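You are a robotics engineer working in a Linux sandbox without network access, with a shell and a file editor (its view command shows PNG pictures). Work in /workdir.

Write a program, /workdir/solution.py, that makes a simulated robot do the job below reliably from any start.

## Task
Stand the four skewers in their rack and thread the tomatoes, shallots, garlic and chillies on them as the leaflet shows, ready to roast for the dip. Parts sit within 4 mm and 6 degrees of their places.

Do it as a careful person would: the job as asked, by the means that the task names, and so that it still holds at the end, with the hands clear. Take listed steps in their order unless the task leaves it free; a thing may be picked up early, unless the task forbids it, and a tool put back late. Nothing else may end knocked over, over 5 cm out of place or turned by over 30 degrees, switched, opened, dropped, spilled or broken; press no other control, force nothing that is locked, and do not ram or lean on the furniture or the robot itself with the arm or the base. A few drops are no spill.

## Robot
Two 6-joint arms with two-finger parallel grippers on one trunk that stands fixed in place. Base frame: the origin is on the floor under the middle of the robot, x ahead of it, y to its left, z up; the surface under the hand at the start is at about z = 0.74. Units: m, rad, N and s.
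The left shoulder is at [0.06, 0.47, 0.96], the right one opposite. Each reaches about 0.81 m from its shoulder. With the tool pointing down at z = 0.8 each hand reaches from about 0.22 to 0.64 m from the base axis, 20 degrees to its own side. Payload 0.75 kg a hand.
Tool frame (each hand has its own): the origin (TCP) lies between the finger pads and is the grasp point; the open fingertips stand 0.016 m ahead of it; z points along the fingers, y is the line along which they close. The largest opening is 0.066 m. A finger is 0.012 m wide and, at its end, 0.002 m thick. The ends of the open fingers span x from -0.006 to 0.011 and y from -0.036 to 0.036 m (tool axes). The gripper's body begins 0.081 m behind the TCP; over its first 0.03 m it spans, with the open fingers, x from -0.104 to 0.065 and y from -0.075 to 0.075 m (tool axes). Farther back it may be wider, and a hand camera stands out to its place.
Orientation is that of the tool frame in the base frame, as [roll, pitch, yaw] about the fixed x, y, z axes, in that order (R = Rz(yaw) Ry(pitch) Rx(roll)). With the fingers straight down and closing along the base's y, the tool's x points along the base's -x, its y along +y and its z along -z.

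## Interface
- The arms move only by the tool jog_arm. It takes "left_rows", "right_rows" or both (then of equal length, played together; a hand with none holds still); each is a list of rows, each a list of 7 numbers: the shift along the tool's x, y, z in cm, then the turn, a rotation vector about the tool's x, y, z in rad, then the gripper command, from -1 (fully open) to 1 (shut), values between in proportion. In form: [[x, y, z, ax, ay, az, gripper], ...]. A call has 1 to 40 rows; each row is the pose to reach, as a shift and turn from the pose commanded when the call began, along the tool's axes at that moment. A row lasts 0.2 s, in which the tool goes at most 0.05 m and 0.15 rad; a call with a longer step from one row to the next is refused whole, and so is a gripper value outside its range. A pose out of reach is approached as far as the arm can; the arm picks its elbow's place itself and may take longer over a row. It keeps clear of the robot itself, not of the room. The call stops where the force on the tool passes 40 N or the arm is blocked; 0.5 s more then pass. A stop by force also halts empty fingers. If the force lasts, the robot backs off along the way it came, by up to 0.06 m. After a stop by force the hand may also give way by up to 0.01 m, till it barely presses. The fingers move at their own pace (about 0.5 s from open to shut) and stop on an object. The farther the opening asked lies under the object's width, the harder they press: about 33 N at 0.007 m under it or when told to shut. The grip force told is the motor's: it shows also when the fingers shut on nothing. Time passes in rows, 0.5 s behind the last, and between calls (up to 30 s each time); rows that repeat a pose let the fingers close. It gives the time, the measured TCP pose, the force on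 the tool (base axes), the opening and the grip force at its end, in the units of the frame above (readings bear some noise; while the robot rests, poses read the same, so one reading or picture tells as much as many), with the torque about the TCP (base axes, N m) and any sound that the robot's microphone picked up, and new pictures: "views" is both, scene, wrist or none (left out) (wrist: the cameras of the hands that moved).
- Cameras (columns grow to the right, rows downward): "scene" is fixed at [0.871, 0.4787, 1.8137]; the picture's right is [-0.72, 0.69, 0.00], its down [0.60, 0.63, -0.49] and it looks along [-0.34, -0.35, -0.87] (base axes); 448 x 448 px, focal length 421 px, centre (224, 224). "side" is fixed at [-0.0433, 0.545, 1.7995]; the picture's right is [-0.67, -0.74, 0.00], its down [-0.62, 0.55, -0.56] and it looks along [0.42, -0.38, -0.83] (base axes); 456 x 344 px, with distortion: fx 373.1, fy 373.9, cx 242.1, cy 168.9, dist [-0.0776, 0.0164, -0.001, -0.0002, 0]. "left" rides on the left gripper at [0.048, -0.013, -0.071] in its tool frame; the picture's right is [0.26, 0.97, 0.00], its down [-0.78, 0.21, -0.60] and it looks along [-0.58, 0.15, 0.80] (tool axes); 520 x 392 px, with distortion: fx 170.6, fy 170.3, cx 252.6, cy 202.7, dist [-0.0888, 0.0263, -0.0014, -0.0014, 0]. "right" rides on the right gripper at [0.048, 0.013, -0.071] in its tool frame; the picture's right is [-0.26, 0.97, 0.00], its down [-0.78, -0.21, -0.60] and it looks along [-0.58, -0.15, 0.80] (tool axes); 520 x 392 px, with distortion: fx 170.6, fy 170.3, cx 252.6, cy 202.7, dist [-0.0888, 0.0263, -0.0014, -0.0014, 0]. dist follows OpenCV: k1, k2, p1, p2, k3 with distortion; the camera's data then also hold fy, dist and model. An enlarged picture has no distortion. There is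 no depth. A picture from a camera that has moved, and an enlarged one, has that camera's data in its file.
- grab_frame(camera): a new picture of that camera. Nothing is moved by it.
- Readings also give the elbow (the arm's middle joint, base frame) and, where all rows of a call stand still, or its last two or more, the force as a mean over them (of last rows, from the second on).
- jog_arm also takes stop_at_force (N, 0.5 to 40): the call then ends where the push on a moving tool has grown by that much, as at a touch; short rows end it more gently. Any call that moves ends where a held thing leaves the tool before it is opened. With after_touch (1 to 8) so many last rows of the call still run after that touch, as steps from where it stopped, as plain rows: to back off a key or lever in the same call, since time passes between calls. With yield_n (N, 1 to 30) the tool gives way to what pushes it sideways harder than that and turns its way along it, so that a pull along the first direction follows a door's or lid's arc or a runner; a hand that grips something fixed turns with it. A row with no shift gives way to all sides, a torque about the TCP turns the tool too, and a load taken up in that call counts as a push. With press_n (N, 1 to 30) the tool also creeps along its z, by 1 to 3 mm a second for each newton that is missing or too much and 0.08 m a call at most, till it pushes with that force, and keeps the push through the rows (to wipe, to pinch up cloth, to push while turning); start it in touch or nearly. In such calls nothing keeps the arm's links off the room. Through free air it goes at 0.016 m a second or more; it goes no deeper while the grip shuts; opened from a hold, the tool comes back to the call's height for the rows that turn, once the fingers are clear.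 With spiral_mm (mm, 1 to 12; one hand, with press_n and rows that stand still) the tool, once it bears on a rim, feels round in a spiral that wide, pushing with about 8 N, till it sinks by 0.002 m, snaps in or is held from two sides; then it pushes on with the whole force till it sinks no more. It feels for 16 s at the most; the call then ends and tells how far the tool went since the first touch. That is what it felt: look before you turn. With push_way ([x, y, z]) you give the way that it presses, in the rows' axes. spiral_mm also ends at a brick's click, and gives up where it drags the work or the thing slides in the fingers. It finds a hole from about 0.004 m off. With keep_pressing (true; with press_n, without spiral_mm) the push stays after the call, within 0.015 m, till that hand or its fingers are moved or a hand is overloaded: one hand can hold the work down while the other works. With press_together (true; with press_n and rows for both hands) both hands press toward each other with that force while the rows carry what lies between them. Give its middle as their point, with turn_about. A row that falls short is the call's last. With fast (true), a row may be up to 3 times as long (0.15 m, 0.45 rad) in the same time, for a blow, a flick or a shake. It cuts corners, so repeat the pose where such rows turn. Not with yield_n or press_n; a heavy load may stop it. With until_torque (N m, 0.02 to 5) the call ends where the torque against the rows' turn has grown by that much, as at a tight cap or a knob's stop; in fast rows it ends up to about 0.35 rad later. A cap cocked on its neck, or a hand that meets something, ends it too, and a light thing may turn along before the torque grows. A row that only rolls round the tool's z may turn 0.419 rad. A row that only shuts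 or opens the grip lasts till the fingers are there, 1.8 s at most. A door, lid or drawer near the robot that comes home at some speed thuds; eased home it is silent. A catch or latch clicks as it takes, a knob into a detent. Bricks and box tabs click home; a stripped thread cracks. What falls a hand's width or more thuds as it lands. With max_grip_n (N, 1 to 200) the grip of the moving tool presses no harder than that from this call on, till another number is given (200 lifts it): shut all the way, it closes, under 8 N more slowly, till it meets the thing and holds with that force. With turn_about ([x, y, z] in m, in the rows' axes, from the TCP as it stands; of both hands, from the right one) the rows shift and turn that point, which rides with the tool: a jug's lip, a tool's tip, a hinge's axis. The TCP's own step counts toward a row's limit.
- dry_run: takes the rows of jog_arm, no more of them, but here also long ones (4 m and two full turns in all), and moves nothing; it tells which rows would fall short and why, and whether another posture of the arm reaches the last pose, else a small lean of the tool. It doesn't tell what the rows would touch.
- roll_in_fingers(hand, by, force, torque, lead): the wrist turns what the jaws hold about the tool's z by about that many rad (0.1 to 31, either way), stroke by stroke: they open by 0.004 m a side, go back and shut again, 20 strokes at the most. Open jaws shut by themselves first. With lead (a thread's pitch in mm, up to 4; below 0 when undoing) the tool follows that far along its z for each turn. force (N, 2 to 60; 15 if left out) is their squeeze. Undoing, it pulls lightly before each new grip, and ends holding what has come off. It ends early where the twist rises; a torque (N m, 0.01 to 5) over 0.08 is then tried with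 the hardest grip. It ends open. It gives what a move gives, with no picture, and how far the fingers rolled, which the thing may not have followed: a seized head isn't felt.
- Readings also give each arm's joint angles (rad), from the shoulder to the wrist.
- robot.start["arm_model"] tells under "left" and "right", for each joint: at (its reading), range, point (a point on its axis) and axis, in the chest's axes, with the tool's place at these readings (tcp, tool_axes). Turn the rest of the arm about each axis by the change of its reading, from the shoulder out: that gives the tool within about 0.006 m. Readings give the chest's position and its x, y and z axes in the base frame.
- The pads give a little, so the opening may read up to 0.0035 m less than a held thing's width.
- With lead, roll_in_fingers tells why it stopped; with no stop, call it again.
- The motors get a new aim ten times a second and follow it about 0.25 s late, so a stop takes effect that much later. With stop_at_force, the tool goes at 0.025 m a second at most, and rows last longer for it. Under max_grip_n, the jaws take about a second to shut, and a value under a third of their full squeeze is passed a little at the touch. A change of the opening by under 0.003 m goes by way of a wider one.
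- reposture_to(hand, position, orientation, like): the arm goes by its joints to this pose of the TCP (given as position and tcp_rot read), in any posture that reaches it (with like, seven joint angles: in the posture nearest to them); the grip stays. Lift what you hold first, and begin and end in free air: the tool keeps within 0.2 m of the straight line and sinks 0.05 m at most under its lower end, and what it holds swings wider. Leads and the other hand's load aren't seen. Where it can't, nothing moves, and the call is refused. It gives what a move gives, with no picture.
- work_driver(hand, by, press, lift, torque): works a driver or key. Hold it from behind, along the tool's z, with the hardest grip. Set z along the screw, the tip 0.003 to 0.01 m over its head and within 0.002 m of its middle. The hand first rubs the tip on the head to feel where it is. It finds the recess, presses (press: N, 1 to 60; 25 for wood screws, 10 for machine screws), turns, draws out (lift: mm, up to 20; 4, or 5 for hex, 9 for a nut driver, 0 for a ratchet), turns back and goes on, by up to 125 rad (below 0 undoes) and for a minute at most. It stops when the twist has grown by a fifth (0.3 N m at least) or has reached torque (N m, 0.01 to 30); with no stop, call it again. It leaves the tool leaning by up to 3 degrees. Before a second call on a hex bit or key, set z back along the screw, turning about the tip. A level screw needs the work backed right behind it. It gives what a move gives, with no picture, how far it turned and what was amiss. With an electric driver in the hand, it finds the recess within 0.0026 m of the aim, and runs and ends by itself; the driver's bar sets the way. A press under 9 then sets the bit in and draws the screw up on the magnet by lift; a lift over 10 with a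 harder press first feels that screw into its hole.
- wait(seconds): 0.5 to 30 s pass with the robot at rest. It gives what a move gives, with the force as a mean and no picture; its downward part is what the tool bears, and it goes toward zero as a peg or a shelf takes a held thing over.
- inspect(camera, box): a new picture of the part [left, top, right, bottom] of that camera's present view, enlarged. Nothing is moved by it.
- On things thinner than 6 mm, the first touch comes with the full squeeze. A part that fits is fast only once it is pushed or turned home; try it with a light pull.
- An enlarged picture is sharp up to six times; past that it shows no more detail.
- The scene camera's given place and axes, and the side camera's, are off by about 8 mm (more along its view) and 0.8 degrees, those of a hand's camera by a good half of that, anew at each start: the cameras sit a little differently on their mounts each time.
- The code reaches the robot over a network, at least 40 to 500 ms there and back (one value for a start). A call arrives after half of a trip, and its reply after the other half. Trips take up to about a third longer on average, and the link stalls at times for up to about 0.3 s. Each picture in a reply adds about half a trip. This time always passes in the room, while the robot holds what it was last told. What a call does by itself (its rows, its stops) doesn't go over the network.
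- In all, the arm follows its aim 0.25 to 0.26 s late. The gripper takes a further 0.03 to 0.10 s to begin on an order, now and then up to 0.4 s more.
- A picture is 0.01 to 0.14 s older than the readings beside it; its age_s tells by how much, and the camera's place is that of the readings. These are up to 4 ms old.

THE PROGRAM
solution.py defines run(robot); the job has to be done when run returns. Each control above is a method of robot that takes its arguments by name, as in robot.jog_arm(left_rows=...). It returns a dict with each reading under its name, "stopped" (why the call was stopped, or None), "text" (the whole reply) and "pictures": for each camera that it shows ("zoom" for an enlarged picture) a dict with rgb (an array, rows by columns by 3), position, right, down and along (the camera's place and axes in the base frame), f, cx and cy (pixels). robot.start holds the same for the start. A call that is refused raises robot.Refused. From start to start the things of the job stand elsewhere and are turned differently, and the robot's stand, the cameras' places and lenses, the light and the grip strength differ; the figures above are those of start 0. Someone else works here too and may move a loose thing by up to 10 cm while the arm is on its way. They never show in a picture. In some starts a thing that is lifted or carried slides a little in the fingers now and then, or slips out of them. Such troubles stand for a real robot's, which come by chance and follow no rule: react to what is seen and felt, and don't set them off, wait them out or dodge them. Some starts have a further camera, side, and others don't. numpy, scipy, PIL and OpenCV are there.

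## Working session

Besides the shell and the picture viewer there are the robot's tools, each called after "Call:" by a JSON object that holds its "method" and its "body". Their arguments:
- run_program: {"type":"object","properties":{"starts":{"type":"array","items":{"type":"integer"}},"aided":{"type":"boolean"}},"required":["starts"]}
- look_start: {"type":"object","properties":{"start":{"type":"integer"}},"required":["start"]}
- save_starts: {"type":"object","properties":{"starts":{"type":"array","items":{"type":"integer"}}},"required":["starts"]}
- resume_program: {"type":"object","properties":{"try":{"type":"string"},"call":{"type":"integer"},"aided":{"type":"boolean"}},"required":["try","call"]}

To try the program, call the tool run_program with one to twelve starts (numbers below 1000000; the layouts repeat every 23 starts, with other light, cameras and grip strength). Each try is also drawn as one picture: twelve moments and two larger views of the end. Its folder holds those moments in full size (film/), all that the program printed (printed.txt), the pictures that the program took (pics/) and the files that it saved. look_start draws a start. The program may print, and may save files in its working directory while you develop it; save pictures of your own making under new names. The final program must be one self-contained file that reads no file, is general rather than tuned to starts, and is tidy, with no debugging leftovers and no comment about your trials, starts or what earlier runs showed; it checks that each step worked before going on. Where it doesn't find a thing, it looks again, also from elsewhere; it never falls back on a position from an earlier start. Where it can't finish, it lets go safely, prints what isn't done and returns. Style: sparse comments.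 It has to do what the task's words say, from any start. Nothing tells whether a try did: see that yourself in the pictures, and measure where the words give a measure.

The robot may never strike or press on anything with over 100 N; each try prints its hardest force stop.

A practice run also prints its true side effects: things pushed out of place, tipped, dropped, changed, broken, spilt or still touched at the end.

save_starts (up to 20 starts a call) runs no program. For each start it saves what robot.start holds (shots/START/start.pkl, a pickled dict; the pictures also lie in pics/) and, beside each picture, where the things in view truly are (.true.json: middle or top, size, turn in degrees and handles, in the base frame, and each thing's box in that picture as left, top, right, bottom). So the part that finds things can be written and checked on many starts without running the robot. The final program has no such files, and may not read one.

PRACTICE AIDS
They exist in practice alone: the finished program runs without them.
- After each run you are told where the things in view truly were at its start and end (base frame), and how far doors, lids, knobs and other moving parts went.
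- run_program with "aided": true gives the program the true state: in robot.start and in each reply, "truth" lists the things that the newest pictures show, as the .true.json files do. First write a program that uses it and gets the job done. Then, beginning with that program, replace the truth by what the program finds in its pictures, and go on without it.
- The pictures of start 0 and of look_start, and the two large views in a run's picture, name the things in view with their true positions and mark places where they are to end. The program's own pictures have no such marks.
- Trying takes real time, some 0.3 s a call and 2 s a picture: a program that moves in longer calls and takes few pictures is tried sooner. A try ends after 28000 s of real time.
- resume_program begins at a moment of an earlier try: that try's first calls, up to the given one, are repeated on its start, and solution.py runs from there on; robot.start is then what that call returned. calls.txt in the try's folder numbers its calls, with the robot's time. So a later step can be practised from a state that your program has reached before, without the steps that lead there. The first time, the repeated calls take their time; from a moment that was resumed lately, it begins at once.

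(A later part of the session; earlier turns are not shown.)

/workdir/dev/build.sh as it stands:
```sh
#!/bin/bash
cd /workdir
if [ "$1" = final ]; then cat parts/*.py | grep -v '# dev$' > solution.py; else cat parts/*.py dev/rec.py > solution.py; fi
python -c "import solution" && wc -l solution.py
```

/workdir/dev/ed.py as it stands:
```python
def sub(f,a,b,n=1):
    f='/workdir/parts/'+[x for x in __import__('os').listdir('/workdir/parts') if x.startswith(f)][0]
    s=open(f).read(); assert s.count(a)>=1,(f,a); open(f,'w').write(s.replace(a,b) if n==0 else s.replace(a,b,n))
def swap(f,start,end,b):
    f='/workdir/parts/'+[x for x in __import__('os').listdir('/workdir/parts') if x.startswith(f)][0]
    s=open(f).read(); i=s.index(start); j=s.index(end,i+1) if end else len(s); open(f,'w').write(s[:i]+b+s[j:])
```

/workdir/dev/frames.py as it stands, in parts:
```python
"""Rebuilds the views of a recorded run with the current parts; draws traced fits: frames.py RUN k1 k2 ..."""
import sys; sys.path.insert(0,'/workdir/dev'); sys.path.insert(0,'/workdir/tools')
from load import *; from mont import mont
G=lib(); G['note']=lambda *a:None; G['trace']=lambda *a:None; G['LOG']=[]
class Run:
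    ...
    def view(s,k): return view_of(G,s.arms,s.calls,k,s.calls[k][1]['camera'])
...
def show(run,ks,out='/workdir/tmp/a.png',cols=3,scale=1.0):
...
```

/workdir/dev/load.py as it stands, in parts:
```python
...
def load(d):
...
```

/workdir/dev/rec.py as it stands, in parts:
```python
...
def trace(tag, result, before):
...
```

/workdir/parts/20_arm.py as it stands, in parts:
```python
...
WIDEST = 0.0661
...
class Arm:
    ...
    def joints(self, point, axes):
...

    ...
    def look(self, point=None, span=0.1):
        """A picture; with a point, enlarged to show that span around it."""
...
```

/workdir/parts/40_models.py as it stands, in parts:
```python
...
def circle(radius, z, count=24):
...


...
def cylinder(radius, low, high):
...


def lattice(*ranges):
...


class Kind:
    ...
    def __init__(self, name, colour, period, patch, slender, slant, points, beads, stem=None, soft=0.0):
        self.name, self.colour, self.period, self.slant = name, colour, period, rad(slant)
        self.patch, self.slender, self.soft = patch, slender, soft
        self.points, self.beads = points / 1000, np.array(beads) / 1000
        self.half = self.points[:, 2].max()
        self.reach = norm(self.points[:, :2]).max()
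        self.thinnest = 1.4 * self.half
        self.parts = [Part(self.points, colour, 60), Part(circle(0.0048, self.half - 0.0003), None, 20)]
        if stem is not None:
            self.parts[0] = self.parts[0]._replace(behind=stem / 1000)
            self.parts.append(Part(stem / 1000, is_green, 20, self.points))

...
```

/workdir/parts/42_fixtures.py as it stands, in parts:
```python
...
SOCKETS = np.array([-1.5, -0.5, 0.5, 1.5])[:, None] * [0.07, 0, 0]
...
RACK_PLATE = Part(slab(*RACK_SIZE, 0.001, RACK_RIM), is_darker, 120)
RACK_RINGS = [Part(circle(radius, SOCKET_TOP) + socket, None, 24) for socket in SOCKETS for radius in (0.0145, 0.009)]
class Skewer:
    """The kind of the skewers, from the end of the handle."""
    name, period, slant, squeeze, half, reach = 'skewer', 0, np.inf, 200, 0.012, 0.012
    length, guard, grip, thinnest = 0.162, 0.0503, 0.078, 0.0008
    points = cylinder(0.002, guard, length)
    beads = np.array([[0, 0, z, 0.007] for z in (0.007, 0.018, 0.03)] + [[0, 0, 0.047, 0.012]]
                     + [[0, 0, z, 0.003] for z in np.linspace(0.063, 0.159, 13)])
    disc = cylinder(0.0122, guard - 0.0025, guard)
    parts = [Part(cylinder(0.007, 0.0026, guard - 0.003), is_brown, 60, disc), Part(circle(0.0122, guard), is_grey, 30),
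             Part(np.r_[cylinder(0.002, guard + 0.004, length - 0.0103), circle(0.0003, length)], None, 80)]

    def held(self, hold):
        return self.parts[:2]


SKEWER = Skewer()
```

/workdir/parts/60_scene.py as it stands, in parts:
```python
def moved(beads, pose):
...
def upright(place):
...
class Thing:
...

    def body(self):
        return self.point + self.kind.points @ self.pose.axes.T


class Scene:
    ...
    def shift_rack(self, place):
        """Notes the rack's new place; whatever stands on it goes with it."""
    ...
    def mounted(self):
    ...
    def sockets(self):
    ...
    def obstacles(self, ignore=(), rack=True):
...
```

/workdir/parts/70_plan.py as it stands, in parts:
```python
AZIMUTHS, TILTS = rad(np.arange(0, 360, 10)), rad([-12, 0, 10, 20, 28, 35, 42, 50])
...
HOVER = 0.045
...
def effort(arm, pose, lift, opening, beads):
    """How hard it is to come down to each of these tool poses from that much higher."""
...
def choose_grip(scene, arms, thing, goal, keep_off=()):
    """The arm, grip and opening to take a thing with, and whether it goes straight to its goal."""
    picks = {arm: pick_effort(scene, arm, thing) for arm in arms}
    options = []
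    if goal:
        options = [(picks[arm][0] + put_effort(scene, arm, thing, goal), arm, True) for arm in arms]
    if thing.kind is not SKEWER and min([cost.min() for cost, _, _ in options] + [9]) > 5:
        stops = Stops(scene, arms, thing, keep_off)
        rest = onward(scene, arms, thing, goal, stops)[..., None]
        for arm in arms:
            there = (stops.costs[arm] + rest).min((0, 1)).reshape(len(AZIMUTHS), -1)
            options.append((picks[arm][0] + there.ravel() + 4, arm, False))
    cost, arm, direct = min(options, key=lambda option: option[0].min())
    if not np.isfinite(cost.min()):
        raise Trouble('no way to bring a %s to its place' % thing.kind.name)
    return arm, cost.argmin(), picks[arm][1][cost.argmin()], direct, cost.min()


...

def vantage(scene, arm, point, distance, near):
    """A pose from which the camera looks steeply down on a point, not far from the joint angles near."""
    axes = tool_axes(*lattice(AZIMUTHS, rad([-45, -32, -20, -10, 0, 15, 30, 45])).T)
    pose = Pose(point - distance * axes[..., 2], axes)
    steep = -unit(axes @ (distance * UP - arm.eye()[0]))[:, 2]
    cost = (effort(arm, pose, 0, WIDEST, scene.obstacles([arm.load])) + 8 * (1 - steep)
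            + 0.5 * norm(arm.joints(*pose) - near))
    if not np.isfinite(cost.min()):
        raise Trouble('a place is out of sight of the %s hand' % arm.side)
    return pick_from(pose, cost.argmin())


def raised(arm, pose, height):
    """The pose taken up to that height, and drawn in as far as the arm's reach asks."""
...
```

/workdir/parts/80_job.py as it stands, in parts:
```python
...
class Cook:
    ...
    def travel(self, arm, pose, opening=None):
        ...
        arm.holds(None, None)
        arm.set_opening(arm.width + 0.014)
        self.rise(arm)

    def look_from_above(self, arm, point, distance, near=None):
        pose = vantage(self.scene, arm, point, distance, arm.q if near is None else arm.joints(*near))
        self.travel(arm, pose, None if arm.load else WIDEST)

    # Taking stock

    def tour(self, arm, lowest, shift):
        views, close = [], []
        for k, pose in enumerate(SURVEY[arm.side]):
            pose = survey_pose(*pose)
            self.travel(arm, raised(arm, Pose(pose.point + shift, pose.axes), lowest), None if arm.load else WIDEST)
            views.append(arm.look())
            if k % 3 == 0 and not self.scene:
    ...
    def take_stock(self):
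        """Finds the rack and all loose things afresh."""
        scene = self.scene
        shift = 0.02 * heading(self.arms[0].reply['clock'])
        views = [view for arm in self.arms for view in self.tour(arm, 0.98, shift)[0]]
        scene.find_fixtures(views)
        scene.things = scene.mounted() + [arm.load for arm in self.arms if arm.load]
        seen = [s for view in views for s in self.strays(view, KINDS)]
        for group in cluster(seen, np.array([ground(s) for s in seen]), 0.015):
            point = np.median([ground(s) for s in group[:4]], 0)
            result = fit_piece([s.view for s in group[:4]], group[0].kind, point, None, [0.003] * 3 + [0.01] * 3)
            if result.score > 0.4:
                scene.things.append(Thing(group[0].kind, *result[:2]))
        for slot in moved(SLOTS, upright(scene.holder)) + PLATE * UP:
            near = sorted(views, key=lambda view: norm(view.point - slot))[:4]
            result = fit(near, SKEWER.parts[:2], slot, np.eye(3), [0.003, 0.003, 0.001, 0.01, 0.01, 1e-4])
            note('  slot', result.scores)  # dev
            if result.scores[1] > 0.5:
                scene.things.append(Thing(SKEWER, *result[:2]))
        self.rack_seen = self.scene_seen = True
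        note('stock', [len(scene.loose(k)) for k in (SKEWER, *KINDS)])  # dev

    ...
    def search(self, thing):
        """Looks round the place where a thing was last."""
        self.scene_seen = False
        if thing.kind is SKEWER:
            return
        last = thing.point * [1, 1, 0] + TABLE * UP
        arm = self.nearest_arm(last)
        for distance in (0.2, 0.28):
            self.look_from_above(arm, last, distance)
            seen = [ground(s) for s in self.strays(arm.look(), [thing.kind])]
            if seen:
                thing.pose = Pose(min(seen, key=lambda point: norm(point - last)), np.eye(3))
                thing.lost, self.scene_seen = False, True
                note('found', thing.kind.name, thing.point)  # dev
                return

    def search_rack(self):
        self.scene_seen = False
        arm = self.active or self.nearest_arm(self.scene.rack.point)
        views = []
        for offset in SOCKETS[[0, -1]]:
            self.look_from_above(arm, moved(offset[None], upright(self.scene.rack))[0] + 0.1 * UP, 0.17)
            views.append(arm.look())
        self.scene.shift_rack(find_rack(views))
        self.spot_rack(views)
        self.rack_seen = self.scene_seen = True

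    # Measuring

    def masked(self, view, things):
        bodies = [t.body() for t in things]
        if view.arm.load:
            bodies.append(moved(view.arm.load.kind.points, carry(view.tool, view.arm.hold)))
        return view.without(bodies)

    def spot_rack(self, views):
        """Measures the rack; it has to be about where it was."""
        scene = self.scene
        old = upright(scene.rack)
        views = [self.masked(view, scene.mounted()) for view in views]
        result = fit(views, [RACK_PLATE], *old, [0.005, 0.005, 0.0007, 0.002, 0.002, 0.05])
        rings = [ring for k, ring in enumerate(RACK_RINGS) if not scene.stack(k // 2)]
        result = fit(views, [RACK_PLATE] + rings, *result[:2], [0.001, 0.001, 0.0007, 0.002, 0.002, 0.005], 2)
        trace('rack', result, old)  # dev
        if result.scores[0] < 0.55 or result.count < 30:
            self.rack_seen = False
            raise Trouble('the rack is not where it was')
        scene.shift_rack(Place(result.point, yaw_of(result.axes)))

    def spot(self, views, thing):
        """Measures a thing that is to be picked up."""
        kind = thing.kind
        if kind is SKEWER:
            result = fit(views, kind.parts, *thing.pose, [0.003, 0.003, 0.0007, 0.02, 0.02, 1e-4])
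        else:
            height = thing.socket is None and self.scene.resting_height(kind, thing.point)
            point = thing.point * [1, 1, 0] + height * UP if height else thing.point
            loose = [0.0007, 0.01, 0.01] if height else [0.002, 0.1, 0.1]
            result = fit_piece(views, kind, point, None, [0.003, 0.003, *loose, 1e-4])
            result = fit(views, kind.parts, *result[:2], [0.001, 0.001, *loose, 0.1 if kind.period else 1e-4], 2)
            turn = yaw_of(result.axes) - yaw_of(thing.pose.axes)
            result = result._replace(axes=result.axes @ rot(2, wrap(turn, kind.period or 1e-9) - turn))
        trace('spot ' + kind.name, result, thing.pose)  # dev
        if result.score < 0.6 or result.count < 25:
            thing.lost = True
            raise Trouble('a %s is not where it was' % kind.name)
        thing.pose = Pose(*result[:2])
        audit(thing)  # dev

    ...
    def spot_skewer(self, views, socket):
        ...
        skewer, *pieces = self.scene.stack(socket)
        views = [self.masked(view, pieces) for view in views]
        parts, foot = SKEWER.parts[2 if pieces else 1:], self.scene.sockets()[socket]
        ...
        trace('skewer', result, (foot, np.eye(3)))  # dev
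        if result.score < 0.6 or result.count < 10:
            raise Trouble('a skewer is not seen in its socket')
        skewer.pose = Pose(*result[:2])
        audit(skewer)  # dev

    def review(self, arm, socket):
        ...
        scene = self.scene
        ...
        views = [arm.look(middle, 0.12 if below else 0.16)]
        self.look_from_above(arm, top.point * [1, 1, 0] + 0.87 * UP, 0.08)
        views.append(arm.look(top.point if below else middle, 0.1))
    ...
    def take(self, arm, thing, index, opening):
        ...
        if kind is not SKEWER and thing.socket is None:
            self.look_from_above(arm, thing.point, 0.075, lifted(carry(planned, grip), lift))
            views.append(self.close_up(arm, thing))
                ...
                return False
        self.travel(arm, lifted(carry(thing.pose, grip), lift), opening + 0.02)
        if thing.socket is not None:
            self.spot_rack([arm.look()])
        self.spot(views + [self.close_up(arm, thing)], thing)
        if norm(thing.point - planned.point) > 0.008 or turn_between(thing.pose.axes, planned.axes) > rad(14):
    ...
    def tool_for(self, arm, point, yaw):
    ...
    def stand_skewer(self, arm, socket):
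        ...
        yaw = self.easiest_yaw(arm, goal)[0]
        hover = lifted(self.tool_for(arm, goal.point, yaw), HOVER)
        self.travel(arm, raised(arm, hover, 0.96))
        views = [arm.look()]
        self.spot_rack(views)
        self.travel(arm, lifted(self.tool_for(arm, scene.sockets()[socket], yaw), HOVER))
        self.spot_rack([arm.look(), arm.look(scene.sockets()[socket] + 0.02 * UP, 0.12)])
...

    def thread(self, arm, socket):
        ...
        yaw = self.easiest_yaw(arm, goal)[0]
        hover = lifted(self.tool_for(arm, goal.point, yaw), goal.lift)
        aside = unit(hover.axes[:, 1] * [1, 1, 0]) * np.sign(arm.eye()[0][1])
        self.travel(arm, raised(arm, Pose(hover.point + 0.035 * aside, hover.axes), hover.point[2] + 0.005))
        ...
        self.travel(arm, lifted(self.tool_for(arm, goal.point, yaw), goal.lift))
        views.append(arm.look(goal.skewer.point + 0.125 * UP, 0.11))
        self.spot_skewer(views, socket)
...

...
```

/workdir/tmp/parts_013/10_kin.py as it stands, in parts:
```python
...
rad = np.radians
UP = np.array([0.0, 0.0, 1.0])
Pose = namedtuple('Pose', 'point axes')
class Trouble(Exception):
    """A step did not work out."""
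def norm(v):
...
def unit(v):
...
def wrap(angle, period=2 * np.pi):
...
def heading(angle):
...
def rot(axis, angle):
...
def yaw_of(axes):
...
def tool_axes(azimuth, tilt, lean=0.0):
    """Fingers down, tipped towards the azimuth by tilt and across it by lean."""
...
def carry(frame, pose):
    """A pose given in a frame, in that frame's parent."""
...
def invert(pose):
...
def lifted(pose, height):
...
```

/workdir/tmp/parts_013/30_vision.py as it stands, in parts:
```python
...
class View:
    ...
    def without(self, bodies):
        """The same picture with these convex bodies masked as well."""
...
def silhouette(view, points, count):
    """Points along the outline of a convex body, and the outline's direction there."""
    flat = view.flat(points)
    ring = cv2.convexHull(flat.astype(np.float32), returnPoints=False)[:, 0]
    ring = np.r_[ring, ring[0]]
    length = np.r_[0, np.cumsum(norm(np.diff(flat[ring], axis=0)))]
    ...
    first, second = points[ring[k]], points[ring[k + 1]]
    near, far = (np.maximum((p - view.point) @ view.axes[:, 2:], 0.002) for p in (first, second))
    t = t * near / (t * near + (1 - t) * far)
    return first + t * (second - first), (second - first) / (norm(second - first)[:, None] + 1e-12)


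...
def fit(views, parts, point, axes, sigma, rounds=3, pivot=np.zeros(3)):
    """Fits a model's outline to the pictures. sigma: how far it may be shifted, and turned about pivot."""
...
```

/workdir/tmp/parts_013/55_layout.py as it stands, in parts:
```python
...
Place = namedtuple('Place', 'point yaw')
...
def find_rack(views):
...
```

View /workdir/tmp/a.png

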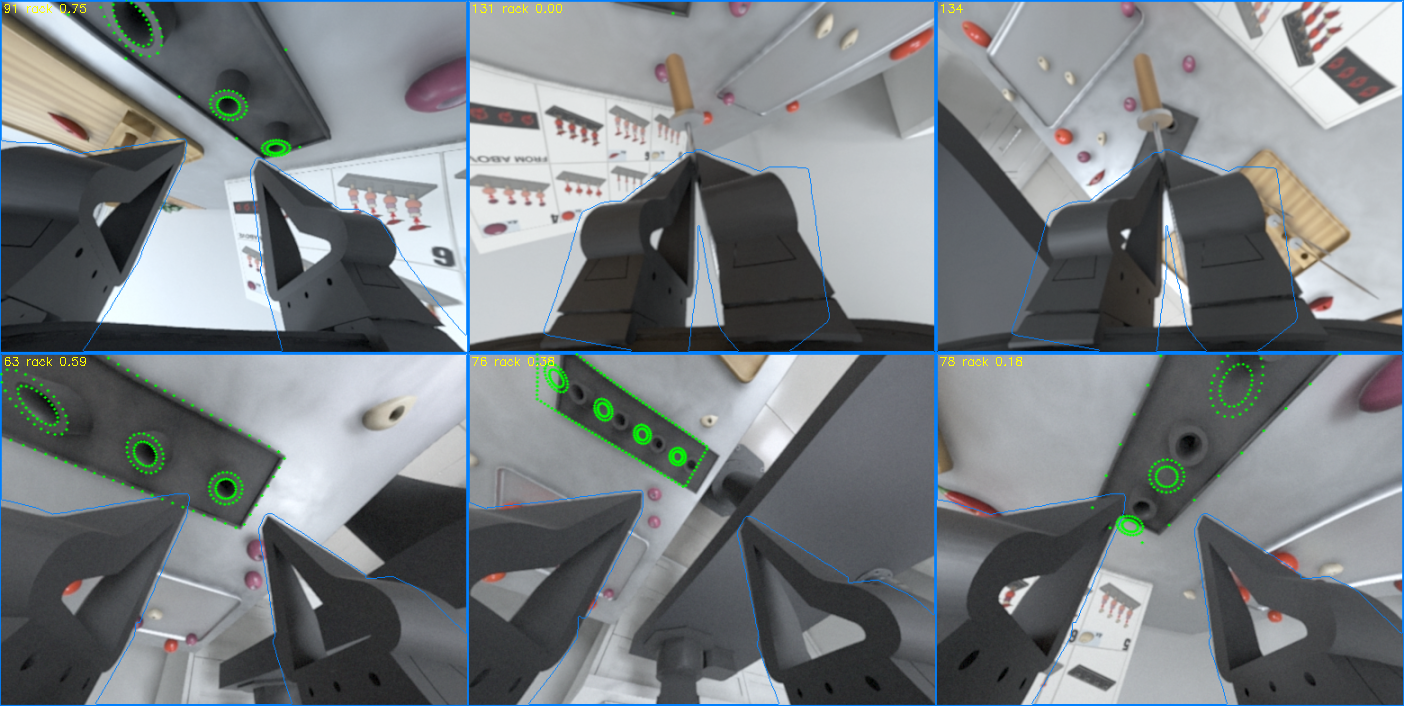

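```bash
cd /workdir; cat > tmp/edit2.py <<'EOF'
import sys; sys.path.insert(0,'/workdir/dev')
from ed import *
swap('30','    flat = view.flat(points)\n    ring = cv2','    ring = np.r_[ring','''    rays = points - view.point
    axes = max((view.axes, rot(1, np.pi)), key=lambda axes: (unit(rays) @ axes[:, 2]).min())
    depth = np.maximum(rays @ axes[:, 2:], 0.002)
    flat = rays @ axes[:, :2] / depth
    ring = cv2.convexHull(flat.astype(np.float32), returnPoints=False)[:, 0]
''')
sub('30',"    near, far = (np.maximum((p - view.point) @ view.axes[:, 2:], 0.002) for p in (first, second))\n","    near, far = depth[ring[k]], depth[ring[k + 1]]\n")
sub('42',"    points = cylinder(0.002, guard, length)\n","    points = cylinder(0.002, guard, length)\n    hulls = [points, cylinder(0.007, 0.024, guard), circle(0.0122, guard)]\n")
sub('40',"        self.half = self.points","        self.hulls = [self.points]\n        self.half = self.points")
sub('60',"""    def body(self):
        return self.point + self.kind.points @ self.pose.axes.T
""","""    def hulls(self, pose=None):
        return [moved(hull, pose or self.pose) for hull in self.kind.hulls]
""")
swap('70','def vantage(','    if not np.isfinite(cost.min()):\n        raise Trouble(\'a place','''def vantage(scene, arm, point, height, near, steepness):
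    """A tool pose at that height with a clear view of a point, not far from the joint angles near."""
    axes = tool_axes(*lattice(AZIMUTHS, rad([-45, -32, -20, -10, 0, 15, 30, 45])).T)
    eye, sight = axes @ arm.eye()[0], axes @ unit(np.array([-0.14, 0, 1]))
    pose = Pose(point - eye - sight * (point[2] - height - eye[:, 2:]) / sight[:, 2:], axes)
    cost = (effort(arm, pose, 0, WIDEST, scene.obstacles([arm.load])) + steepness * (1 + sight[:, 2])
            + 0.5 * norm(arm.joints(*pose) - near))
''')
swap('80','    def look_from_above','    # Taking stock','''    def look_from_above(self, arm, point, height, near=None, steepness=8):
        pose = vantage(self.scene, arm, point, height, arm.joints(*near) if near else arm.q, steepness)
        self.travel(arm, pose, None if arm.load else WIDEST)

''')
sub('80',"        for distance in (0.2, 0.28):\n            self.look_from_above(arm, last, distance)","        for height in (0.96, 1.04):\n            self.look_from_above(arm, last, height)")
swap('80','        views = []\n        for offset in SOCKETS','    def spot(self','''        views = []
        for end in self.scene.sockets()[[0, -1]]:
            self.look_from_above(arm, end, 1.01, steepness=3)
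            views.append(arm.look())
        best = self.fit_rack(views, self.scene.rack)
        if best.score < 0.7:
            point, yaw = find_rack(views)
            best = max((self.fit_rack(views, Place(point + shift * heading(yaw), yaw))
                        for shift in np.arange(-3, 4) * 0.015), key=lambda f: f.score)
        self.scene.shift_rack(Place(best.point, yaw_of(best.axes)))
        self.spot_rack(views)
        self.rack_seen = self.scene_seen = True

    # Measuring

    def masked(self, view, hulls):
        arm = view.arm
        return view.without(hulls + (arm.load.hulls(carry(view.tool, arm.hold)) if arm.load else []))

    def fit_rack(self, views, place):
        scene = self.scene
        motion = carry(upright(place), invert(upright(scene.rack)))
        aboard = [hull for t in scene.mounted() for hull in t.hulls(carry(motion, t.pose))]
        views = [self.masked(view, aboard) for view in views]
        result = fit(views, [RACK_PLATE], *upright(place), [0.005, 0.005, 0.0007, 0.002, 0.002, 0.05])
        return fit(views, [RACK_PLATE] + RACK_RINGS, *result[:2], [0.002, 0.002, 0.0007, 0.002, 0.002, 0.005])

    def spot_rack(self, views):
        """Measures the rack; it has to be about where it was."""
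        result = self.fit_rack(views, self.scene.rack)
        trace('rack', result, upright(self.scene.rack))  # dev
        if result.score < 0.55 or result.count < 30:
            self.rack_seen = False
            raise Trouble('the rack is not where it was')
        self.scene.shift_rack(Place(result.point, yaw_of(result.axes)))

    def check_rack(self, arm, socket, near):
        """Measures the rack from a safe height, on the way to a pose."""
        self.look_from_above(arm, self.scene.sockets()[socket], 1.0 if arm.load else 0.97, near, 0)
        self.spot_rack([arm.look()])

''')
sub('80',"views = [self.masked(view, pieces) for view in views]","views = [self.masked(view, [hull for piece in pieces for hull in piece.hulls()]) for view in views]")
sub('80',"        if result.score < 0.6 or result.count < 10:\n","        if result.score < 0.6 or result.count < 10:\n            self.rack_seen = False\n")
sub('80',"self.look_from_above(arm, top.point * [1, 1, 0] + 0.87 * UP, 0.08)","self.look_from_above(arm, top.point * [1, 1, 0] + 0.85 * UP, 0.95)")
sub('80',"self.look_from_above(arm, thing.point, 0.075, lifted","self.look_from_above(arm, thing.point, thing.point[2] + 0.07, lifted")
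sub('80',"""        self.travel(arm, lifted(carry(thing.pose, grip), lift), opening + 0.02)
        if thing.socket is not None:
            self.spot_rack([arm.look()])
""","""        self.travel(arm, lifted(carry(thing.pose, grip), lift), opening + 0.02)
""")
sub('80',"""        views = []
        if kind is not SKEWER and thing.socket is None:
""","""        views = []
        if thing.socket is not None:
            self.check_rack(arm, thing.socket, lifted(carry(planned, grip), lift))
        elif kind is not SKEWER:
""")
sub('80',"""        hover = lifted(self.tool_for(arm, goal.point, yaw), HOVER)
        self.travel(arm, raised(arm, hover, 0.96))
        views = [arm.look()]
        self.spot_rack(views)
""","""        self.check_rack(arm, socket, lifted(self.tool_for(arm, goal.point, yaw), HOVER))
""")
swap('80',"        hover = lifted(self.tool_for(arm, goal.point, yaw), goal.lift)\n        aside","        views.append(arm.look(goal.skewer","""        self.check_rack(arm, socket, lifted(self.tool_for(arm, goal.point, yaw), goal.lift))
        goal = self.goal(kind, socket)
        yaw += wrap(goal.yaw - yaw, kind.period or 1e-9)
        hover = lifted(self.tool_for(arm, goal.point, yaw), goal.lift)
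        aside = unit(hover.axes[:, 1] * [1, 1, 0]) * np.sign(arm.eye()[0][1])
        self.travel(arm, raised(arm, Pose(hover.point + 0.035 * aside, hover.axes), hover.point[2] + 0.005))
        views = [arm.look(goal.skewer.point + 0.125 * UP, 0.11)]
        self.travel(arm, hover)
""")
sub('80',"if result.scores[1] > 0.5:","if result.scores[1] > 0.4:")
EOF
python tmp/edit2.py; dev/build.sh; cat > tmp/t18.py <<'EOF'
import sys; sys.path.insert(0,'dev')
from frames import *
for d in sys.argv[1:]:
    r=Run(d); c=G['Cook'].__new__(G['Cook']); sc=c.scene=G['Scene'].__new__(G['Scene']); sc.things=[]
    out=[]
    for t in [t for t in r.traces if t[1]=='rack'][:10]:
        sc.rack=G['Place'](t[3].point,G['yaw_of'](t[3].axes)); f=c.fit_rack([r.view(t[0])],sc.rack); out.append('%d:%.2f/%d(%.1f)'%(t[0],f.score,f.count,f.scores[0]))
    print(d,*out)
EOF
python tmp/t18.py 014_start0 014_start5 014_start3 014_start14
```

```text
1979 solution.py
014_start0 63:0.64/211(1.0) 76:0.36/300(0.8) 78:0.35/200(0.8) 89:0.85/312(1.0) 91:0.83/210(1.0) 103:0.85/248(1.0) 114:0.64/69(1.0) 119:0.75/312(0.8) 121:0.69/55(1.0) 126:0.76/312(0.8)
014_start5 91:0.70/206(0.8) 97:0.92/235(1.0) 99:0.72/192(0.8) 105:0.93/233(1.0) 107:0.71/189(0.8) 120:0.96/180(1.0) 131:1.00/17(1.0) 189:1.00/17(1.0) 247:1.00/14(1.0) 305:1.00/13(1.0)
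014_start3 62:0.85/303(0.9) 139:0.64/69(0.4) 144:0.77/272(0.9) 146:0.65/69(0.4) 151:0.78/279(0.9) 153:0.68/71(0.4) 158:0.76/276(0.9) 160:0.64/71(0.4) 165:0.78/267(0.9) 167:0.63/68(0.4)
014_start14 78:0.77/252(0.9) 90:0.88/312(1.0) 103:0.93/112(1.0) 108:0.80/312(0.9) 110:0.94/104(1.0) 115:0.80/312(0.9) 117:0.95/105(1.0) 122:0.80/312(0.9) 124:0.95/98(1.0) 129:0.78/312(0.9)
```

```bash
cd /workdir; python - <<'EOF'
import sys; sys.path.insert(0,'/workdir/dev')
from ed import *
sub('80',"if result.score < 0.55 or result.count < 30:","if result.score < 0.5 or result.count < 30:")
EOF
dev/build.sh
```

```text
1979 solution.py
```

Call:
{"method": "run_program", "body": {"starts": [0,3,14,5], "aided": true}}

```text
start 0: the program ran to its end; ended at 1402 s after 834 calls; force stops 0; side effects: none; picture: runs/015_start0/film.png
truly, at the start (base frame, m): skewer rack middle [0.518, 0.068, 0.756], turned 1.0 degrees; skewer middle [0.528, -0.174, 0.826], turned -93.0 degrees; skewer middle [0.526, -0.234, 0.826], turned -93.0 degrees; skewer middle [0.523, -0.294, 0.826], turned -93.0 degrees; skewer middle [0.52, -0.354, 0.826], turned -93.0 degrees; small tomato middle [0.356, 0.547, 0.756], turned 93.0 degrees; small tomato middle [0.615, 0.573, 0.756], turned -161.0 degrees; small tomato middle [0.583, 0.329, 0.761], turned 130.0 degrees; small tomato middle [0.472, 0.278, 0.761], turned -63.0 degrees; shallot middle [0.32, 0.465, 0.758], turned -168.0 degrees; shallot middle [0.337, 0.128, 0.753], turned 10.0 degrees; shallot middle [0.461, 0.433, 0.758], turned 179.0 degrees; shallot middle [0.308, 0.185, 0.753], turned -10.0 degrees; garlic clove middle [0.317, -0.044, 0.748], turned -136.0 degrees; garlic clove middle [0.669, 0.266,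 0.748], turned -86.0 degrees; garlic clove middle [0.676, 0.403, 0.748], turned -43.0 degrees
truly, at the end (base frame, m): skewer rack middle [0.413, 0.059, 0.756], turned 9.0 degrees; skewer middle [0.309, 0.042, 0.829], turned -105.0 degrees; skewer middle [0.378, 0.053, 0.829], turned -91.0 degrees; skewer middle [0.447, 0.064, 0.829], turned -75.0 degrees; skewer middle [0.516, 0.075, 0.829], turned -93.0 degrees; small tomato middle [0.309, 0.043, 0.815], turned 93.0 degrees; small tomato middle [0.378, 0.053, 0.815], turned 155.0 degrees; small tomato middle [0.448, 0.063, 0.815], turned 50.0 degrees; small tomato middle [0.516, 0.075, 0.815], turned 128.0 degrees; shallot middle [0.517, 0.074, 0.845], turned 76.0 degrees; shallot middle [0.309, 0.041, 0.845], turned 79.0 degrees; shallot middle [0.378, 0.054, 0.845], turned 78.0 degrees; shallot middle [0.447, 0.065, 0.845], turned -101.0 degrees; garlic clove middle [0.308, 0.042, 0.867], turned -101.0 degrees; garlic clove middle [0.517, 0.075, 0.867], turned -100.0 degrees; garlic clove middle [0.448, 0.064, 0.867], turned -102.0 degrees
mounted 20 askew 0 mishaps 1

start 3: the program ran to its end; ended at 1404 s after 892 calls; force stops 0; side effects: none; picture: runs/015_start3/film.png
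truly, at the start (base frame, m): skewer rack middle [0.507, 0.032, 0.756], turned -90.0 degrees; skewer middle [0.519, -0.221, 0.826], turned -93.0 degrees; skewer middle [0.516, -0.281, 0.826], turned -93.0 degrees; skewer middle [0.513, -0.341, 0.826], turned -93.0 degrees; skewer middle [0.51, -0.401, 0.826], turned -93.0 degrees; small tomato middle [0.587, 0.385, 0.761], turned -38.0 degrees; small tomato middle [0.335, 0.344, 0.761], turned 33.0 degrees; small tomato middle [0.55, 0.262, 0.762], turned 116.0 degrees; small tomato middle [0.52, 0.52, 0.758], turned 45.0 degrees; shallot middle [0.429, 0.182, 0.753], turned -94.0 degrees; shallot middle [0.364, 0.185, 0.753], turned 5.0 degrees; shallot middle [0.721, 0.298, 0.753], turned 121.0 degrees; shallot middle [0.613, 0.068, 0.753], turned 122.0 degrees; garlic clove middle [0.332, 0.417, 0.753], turned 147.0 degrees; garlic clove middle [0.659, 0.455, 0.748], turned 177.0 degrees; garlic clove middle [0.416, 0.562, 0.748], turned 82.0 degrees
truly, at the end (base frame, m): skewer rack middle [0.397, 0.05, 0.756], turned -132.0 degrees; skewer middle [0.327, -0.028, 0.829], turned -103.0 degrees; skewer middle [0.373, 0.024, 0.829], turned -90.0 degrees; skewer middle [0.421, 0.076, 0.829], turned -73.0 degrees; skewer middle [0.467, 0.128, 0.829], turned -61.0 degrees; small tomato middle [0.374, 0.023, 0.815], turned -37.0 degrees; small tomato middle [0.467, 0.128, 0.815], turned -106.0 degrees; small tomato middle [0.42, 0.075, 0.815], turned -63.0 degrees; small tomato middle [0.328, -0.028, 0.815], turned -86.0 degrees; shallot middle [0.327, -0.028, 0.845], turned -67.0 degrees; shallot middle [0.42, 0.077, 0.845], turned -61.0 degrees; shallot middle [0.374, 0.024, 0.845], turned 118.0 degrees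; shallot middle [0.468, 0.128, 0.845], turned 116.0 degrees; garlic clove middle [0.421, 0.076, 0.867], turned -63.0 degrees; garlic clove middle [0.467, 0.129, 0.867], turned -62.0 degrees; garlic clove middle [0.374, 0.024, 0.867], turned -63.0 degrees
e "solution.py", line 1659, in take
    self.spot(views + [self.close_up(arm, thing)], thing)
    ~~~~~~~~~^^^^^^^^^^^^^^^^^^^^^^^^^^^^^^^^^^^^^^^^^^^^
  File "solution.py", line 1549, in spot
    raise Trouble('a %s is not where it was' % kind.name)
<run_path>.Trouble: a chilli is not where it was

start 14: the program ran to its end; ended at 1679 s after 913 calls; force stops 0; side effects: none; picture: runs/015_start14/film.png
truly, at the start (base frame, m): skewer rack middle [0.462, -0.003, 0.756], turned -89.0 degrees; skewer middle [0.521, -0.247, 0.826], turned -89.0 degrees; skewer middle [0.523, -0.307, 0.826], turned -89.0 degrees; skewer middle [0.524, -0.367, 0.826], turned -89.0 degrees; skewer middle [0.525, -0.427, 0.826], turned -89.0 degrees; small tomato middle [0.378, 0.538, 0.756], turned -26.0 degrees; small tomato middle [0.73, 0.364, 0.756], turned -137.0 degrees; small tomato middle [0.34, 0.381, 0.761], turned 3.0 degrees; small tomato middle [0.41, 0.213, 0.761], turned 23.0 degrees; shallot middle [0.563, 0.504, 0.753], turned 91.0 degrees; shallot middle [0.347, 0.299, 0.758], turned 95.0 degrees; shallot middle [0.631, 0.027, 0.753], turned 80.0 degrees; shallot middle [0.564, 0.004, 0.753], turned 149.0 degrees; garlic clove middle [0.362, 0.116, 0.748], turned 175.0 degrees; garlic clove middle [0.491, 0.509, 0.748], turned 140.0 degrees; garlic clove middle [0.483, 0.172, 0.748], turned -5.0 degrees
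truly, at the end (base frame, m): skewer rack middle [0.401, -0.017, 0.756], turned -106.0 degrees; skewer middle [0.373, -0.118, 0.829], turned -58.0 degrees; skewer middle [0.392, -0.05, 0.829], turned -78.0 degrees; skewer middle [0.43, 0.084, 0.829], turned -77.0 degrees; skewer middle [0.411, 0.017, 0.829], turned -88.0 degrees; small tomato middle [0.392, -0.052, 0.815], turned -77.0 degrees; small tomato middle [0.411, 0.016, 0.815], turned -151.0 degrees; small tomato middle [0.429, 0.084, 0.815], turned -146.0 degrees; small tomato middle [0.372, -0.118, 0.815], turned 93.0 degrees; shallot middle [0.411, 0.016, 0.845], turned 143.0 degrees; shallot middle [0.429, 0.085, 0.845], turned -35.0 degrees; shallot middle [0.393, -0.05, 0.845], turned 143.0 degrees; shallot middle [0.373, -0.118, 0.845], turned 146.0 degrees; garlic clove middle [0.429, 0.084, 0.867], turned -35.0 degrees; garlic clove middle [0.392, -0.051, 0.867], turned -37.0 degrees; garlic clove middle [0.41, 0.017, 0.867], turned -37.0 degrees
mounted 20 askew 0 mishaps 10

start 5: the program ran to its end; ended at 1265 s after 834 calls; force stops 0; side effects: none; picture: runs/015_start5/film.png
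truly, at the start (base frame, m): skewer rack middle [0.561, 0.021, 0.756], turned 9.0 degrees; skewer middle [0.572, -0.119, 0.826], turned -87.0 degrees; skewer middle [0.576, -0.179, 0.826], turned -87.0 degrees; skewer middle [0.579, -0.239, 0.826], turned -87.0 degrees; skewer middle [0.582, -0.298, 0.826], turned -87.0 degrees; small tomato middle [0.361, 0.248, 0.756], turned -7.0 degrees; small tomato middle [0.583, 0.581, 0.756], turned 70.0 degrees; small tomato middle [0.756, 0.346, 0.756], turned -88.0 degrees; small tomato middle [0.369, 0.575, 0.756], turned -114.0 degrees; shallot middle [0.524, 0.183, 0.753], turned -162.0 degrees; shallot middle [0.364, 0.179, 0.753], turned 171.0 degrees; shallot middle [0.667, 0.153, 0.753], turned -114.0 degrees; shallot middle [0.659, 0.331, 0.758], turned -3.0 degrees; garlic clove middle [0.468, 0.335, 0.753], turned 78.0 degrees; garlic clove middle [0.424, 0.179, 0.748], turned -140.0 degrees; garlic clove middle [0.444, 0.414, 0.753], turned 78.0 degrees
truly, at the end (base frame, m): skewer rack middle [0.465, 0.038, 0.756], turned 28.0 degrees; skewer middle [0.372, -0.011, 0.829], turned -75.0 degrees; skewer middle [0.434, 0.021, 0.829], turned -75.0 degrees; skewer middle [0.496, 0.054, 0.829], turned -77.0 degrees; skewer middle [0.558, 0.086, 0.829], turned -33.0 degrees; small tomato middle [0.372, -0.01, 0.815], turned -67.0 degrees; small tomato middle [0.496, 0.053, 0.815], turned -89.0 degrees; small tomato middle [0.434, 0.02, 0.815], turned -127.0 degrees; small tomato middle [0.558, 0.087, 0.815], turned 85.0 degrees; shallot middle [0.497, 0.054, 0.845], turned 97.0 degrees; shallot middle [0.435, 0.021, 0.845], turned 97.0 degrees; shallot middle [0.373, -0.011, 0.845], turned -78.0 degrees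; shallot middle [0.558, 0.085, 0.845], turned -82.0 degrees; garlic clove middle [0.496, 0.053, 0.867], turned -83.0 degrees; garlic clove middle [0.434, 0.021, 0.867], turned -83.0 degrees; garlic clove middle [0.372, -0.011, 0.867], turned -83.0 degrees
mounted 20 askew 0 mishaps 3
```

```bash
cd /workdir; for s in 0 3 14 5; do echo == $s; grep -B1 TROUBLE runs/015_start$s/log.txt | grep -v '^--' | cut -c1-150 | head -32; done
```

```text
== 0
689     ~skewer 0.22/9 (0.2) [0.2 -0.1 0] [1.0 2.1 0.0]
689 TROUBLE a skewer is not seen in its socket
== 3
160   aimed [-0.4 2.0 3.3]
160 TROUBLE the skewer could not be lined up
557   entered [-0.3 -1.3 5.1] 12.7
557 TROUBLE the garlic did not go in
587   entered [-0.46 0.638 -0.623] 4.8
587 TROUBLE the garlic did not go in
598     ~spot garlic 0.38/80 (0.4 0.3) [1.5 0.0 -1.6] [0.5 -0.3 -61.8]
598 TROUBLE a garlic is not where it was
761     ~load chilli 0.62/76 (0.7 0.5 0.4) [5.1 0.2 2.2] [-0.1 6.1 -19.6]
761 TROUBLE the chilli does not sit well in the fingers
769     ~load chilli 0.56/67 (0.5 0.8 0.3) [5.9 -0.5 -1.1] [-3.7 2.0 -6.8]
769 TROUBLE the chilli does not sit well in the fingers
777     ~load chilli 0.63/65 (0.7 0.8 0.1) [8.4 -0.6 -3.8] [-2.5 16.1 -7.4]
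777 TROUBLE the chilli does not sit well in the fingers
785     ~load chilli 0.56/70 (0.6 0.4 0.7) [8.3 0.0 1.0] [-0.4 -6.2 -21.4]
785 TROUBLE the chilli does not sit well in the fingers
793     ~load chilli 0.63/69 (0.6 0.7 0.7) [8.3 0.2 0.2] [-0.4 -4.0 -21.0]
793 TROUBLE the chilli does not sit well in the fingers
801     ~load chilli 0.55/63 (0.6 0.5 0.6) [5.1 0.1 0.8] [-1.1 -2.2 -25.0]
801 TROUBLE the chilli does not sit well in the fingers
809     ~load chilli 0.55/65 (0.6 0.3 0.7) [8.4 0.5 0.3] [-3.0 -0.9 -20.6]
809 TROUBLE the chilli does not sit well in the fingers
812     ~rack 0.86/94 (0.9 0.4 0.0) [0 0.3 -0.3] [0 0 0]
816 TROUBLE stopped in row 6 (right hand): the held thing left the tool; the commanded pose is now the measured one
822     ~spot chilli 0.33/86 (0.3 0.5 0.3) [-6.3 -0.2 0.0] [0 0 -0.8]
822 TROUBLE a chilli is not where it was
880     ~spot chilli 0.51/88 (0.7 0.1 0.1) [0.5 -1.1 -12.0] [0.1 0.1 0]
880 TROUBLE a chilli is not where it was
892     ~spot chilli 0.50/171 (0.7 0.2 0.2) [0 0 -0.3] [0 -0.2 -0.1]
892 TROUBLE a chilli is not where it was
== 14
110   entered [-0.7 0.2 -2.2] 5.7
110 TROUBLE the skewer did not go in
124   stood [2.0 1.0 5.3]
124 TROUBLE the skewer did not go home
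136   entered [-0.6 1.0 -1.7] 4.5
136 TROUBLE the skewer did not go in
150   stood [1.2 1.3 5.2]
150 TROUBLE the skewer did not go home
163     ~load skewer 0.56/61 (0.6 0.5) [-3.9 -0.6 2.1] [0.3 -4.2 -0.2]
163 TROUBLE the skewer does not sit well in the fingers
197     ~rack 0.43/190 (0.9 0.2 0.4) [0.9 -0.3 0.5] [0 -0.1 0.1]
197 TROUBLE the rack is not where it was
272   entered [0.0277 0.838 0.226] 4.1
272 TROUBLE the skewer did not go in
283   entered [1.7 0.3 1.6] 4.7
283 TROUBLE the skewer did not go in
560     ~spot shallot 0.70/160 (0.6 0.8) [-0.1 0.2 0.4] [0 -0.1 -0.3] | vs true [6 3 2] yaw 0 tilt 0/0
564 TROUBLE the fingers did not get down to the shallot
818     ~spot chilli 0.02/92 (0.0 0.0 0.0) [-3.5 1.5 0.7] [0.0 0.0 -26.9]
818 TROUBLE a chilli is not where it was
== 5
190   entered [-0.4 -1.2 -2.1] 3.6
190 TROUBLE the skewer did not go in
230   entered [-0.445 0.162 -0.57] 3.1
230 TROUBLE the skewer did not go in
410     ~spot shallot 0.50/160 (0.5 0.5) [0 0 0] [0 0 0]
410 TROUBLE a shallot is not where it was
```

View /workdir/runs/015_start0/film.png

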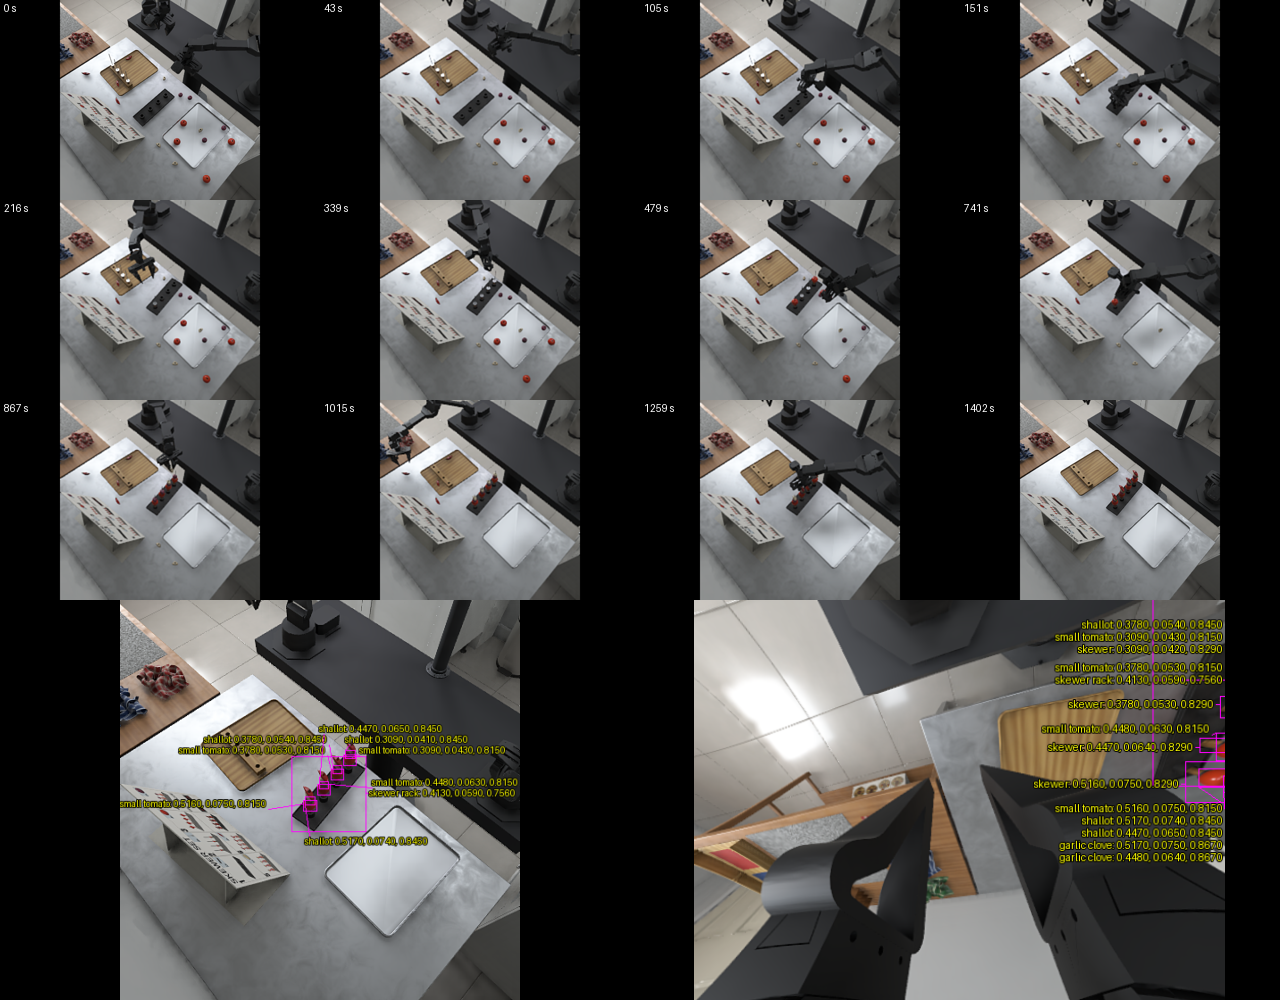

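```bash
cd /workdir; awk '$1>=742 && $1<=770' runs/015_start3/log.txt | cut -c1-150; echo; awk '$1>=545 && $1<=612' runs/015_start3/log.txt | cut -c1-150; python - <<'EOF'
import sys; sys.path.insert(0,'dev')
from frames import *
r=Run('015_start3'); ks=[t[0] for t in r.traces if 748<t[0]<=770 and t[1]!='rack'][-4:]+[557,587]; show(r,ks,'tmp/a.png',3,0.85)
EOF
```

```text
746     ~rack 0.95/93 (1.0 0.2 0.0) [1.1 -0.1 0.2] [0 0 -0.1]
746     ~on chilli 0.67/110 (0.7) [-0.8 -0.9 -1.9] [-2.4 3.5 -1.2]
746   review chilli [-0.8 -0.9 -1.9] -1.2 False
746     ~skewer 0.00/0 (0.0) [0 0 0] [0 0 0]
750     ~rack 0.94/178 (1.0 0.2 0.0) [0 0 -0.2] [0 0 0]
750 chilli [0.296 -0.348 0.752] 3 right [20.0 0.0] True 4.5 1143.7
753     ~spot chilli 0.91/92 (1.0 1.0 0.5) [-0.2 0.5 0.4] [-1.1 0.1 -0.4]
755     ~spot chilli 0.93/180 (1.0 1.0 0.6) [-0.1 0 -0.2] [-0.4 0.3 0]
759   shut -0.888 19.0 26.2 [-2.6 -0.2 -0.9]
761     ~load chilli 0.62/76 (0.7 0.5 0.4) [5.1 0.2 2.2] [-0.1 6.1 -19.6]
761 TROUBLE the chilli does not sit well in the fingers
764     ~rack 0.87/95 (0.9 0.4 0.0) [0.1 1.0 -0.2] [0 0 0]
768     ~skewer 0.95/20 (0.9) [-0.7 -0.3 0] [0.3 -0.5 0] | vs true [ 7 -1  0] yaw 0 tilt 1/0
769     ~load chilli 0.56/67 (0.5 0.8 0.3) [5.9 -0.5 -1.1] [-3.7 2.0 -6.8]
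769 TROUBLE the chilli does not sit well in the fingers

545     ~load garlic 0.95/58 (0.9 0.9) [1.0 -0.1 -0.3] [1.2 1.0 -3.4]
547     ~rack 0.77/141 (1.0 0.2 0.0) [0.6 -0.1 0.4] [0 0 0]
551     ~skewer 0.87/69 (0.9) [0.1 -0.3 -0.3] [0.2 -0.1 0] | vs true [ 7 -2  0] yaw -0 tilt 0/0
552     ~load garlic 0.98/58 (1.0 1.0) [0.6 0.0 -1.0] [0.7 0.3 1.2]
554     ~load garlic 0.96/57 (0.9 1.0) [0.3 0 -0.4] [0.3 0.3 0.8]
554   aimed [0.3 -0.2 2.7]
557     ~load garlic 0.73/58 (0.6 1.0) [-7.4 0.3 -6.7] [-3.8 0.8 -9.7]
557   entered [-0.3 -1.3 5.1] 12.7
557 TROUBLE the garlic did not go in
560     ~rack 0.74/146 (1.0 0.3 0.0) [-0.1 0 0.4] [0 0 0]
564     ~skewer 0.93/71 (0.9) [0.1 -0.2 -0.4] [0.1 -0.1 0] | vs true [ 7 -2  0] yaw 0 tilt 0/0
565     ~load garlic 0.74/53 (0.6 0.9) [-0.1 -0.3 -0.2] [0.5 10.2 1.0]
569     ~load garlic 0.67/52 (0.6 0.8) [5.1 0.1 3.8] [-1.6 7.3 1.2]
572     ~load garlic 0.82/55 (0.8 0.8) [4.9 -0.3 -7.7] [-4.8 -1.9 -0.1]
579     ~load garlic 0.84/58 (0.8 0.8) [1.7 0.0 -2.7] [6.0 -0.3 3.1]
585   aimed [-0.4 0.9 -1.1]
587     ~load garlic 0.72/54 (0.7 0.8) [-0.7 0.2 2.2] [-3.7 8.7 0.5]
587   entered [-0.46 0.638 -0.623] 4.8
587 TROUBLE the garlic did not go in
590     ~load garlic 0.72/53 (0.7 0.7) [0.4 0 0] [-0.4 0.5 0.5]
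595 garlic [0.291 -0.141 0.75] 3 right [0 0] True 0.444 310.5
598     ~spot garlic 0.38/80 (0.4 0.3) [1.5 0.0 -1.6] [0.5 -0.3 -61.8]
598 TROUBLE a garlic is not where it was
602 found garlic [0.294 -0.144 0.751]
602 garlic [0.668 0.451 0.749] 0 left [180.0 10.0] True 1.4 902.3
605     ~spot garlic 1.00/80 (1.0 1.0) [0.4 0.8 0.4] [0 -0.2 0.5] | vs true [ 9 -3  1] yaw 0 tilt 0/0
607     ~spot garlic 0.99/160 (1.0 1.0) [0 0 0] [-0.1 0.1 0.1] | vs true [ 9 -3  1] yaw 1 tilt 0/0
612   shut -0.595 19.4 20.4 [-0.5 0.5 -2.9]
```

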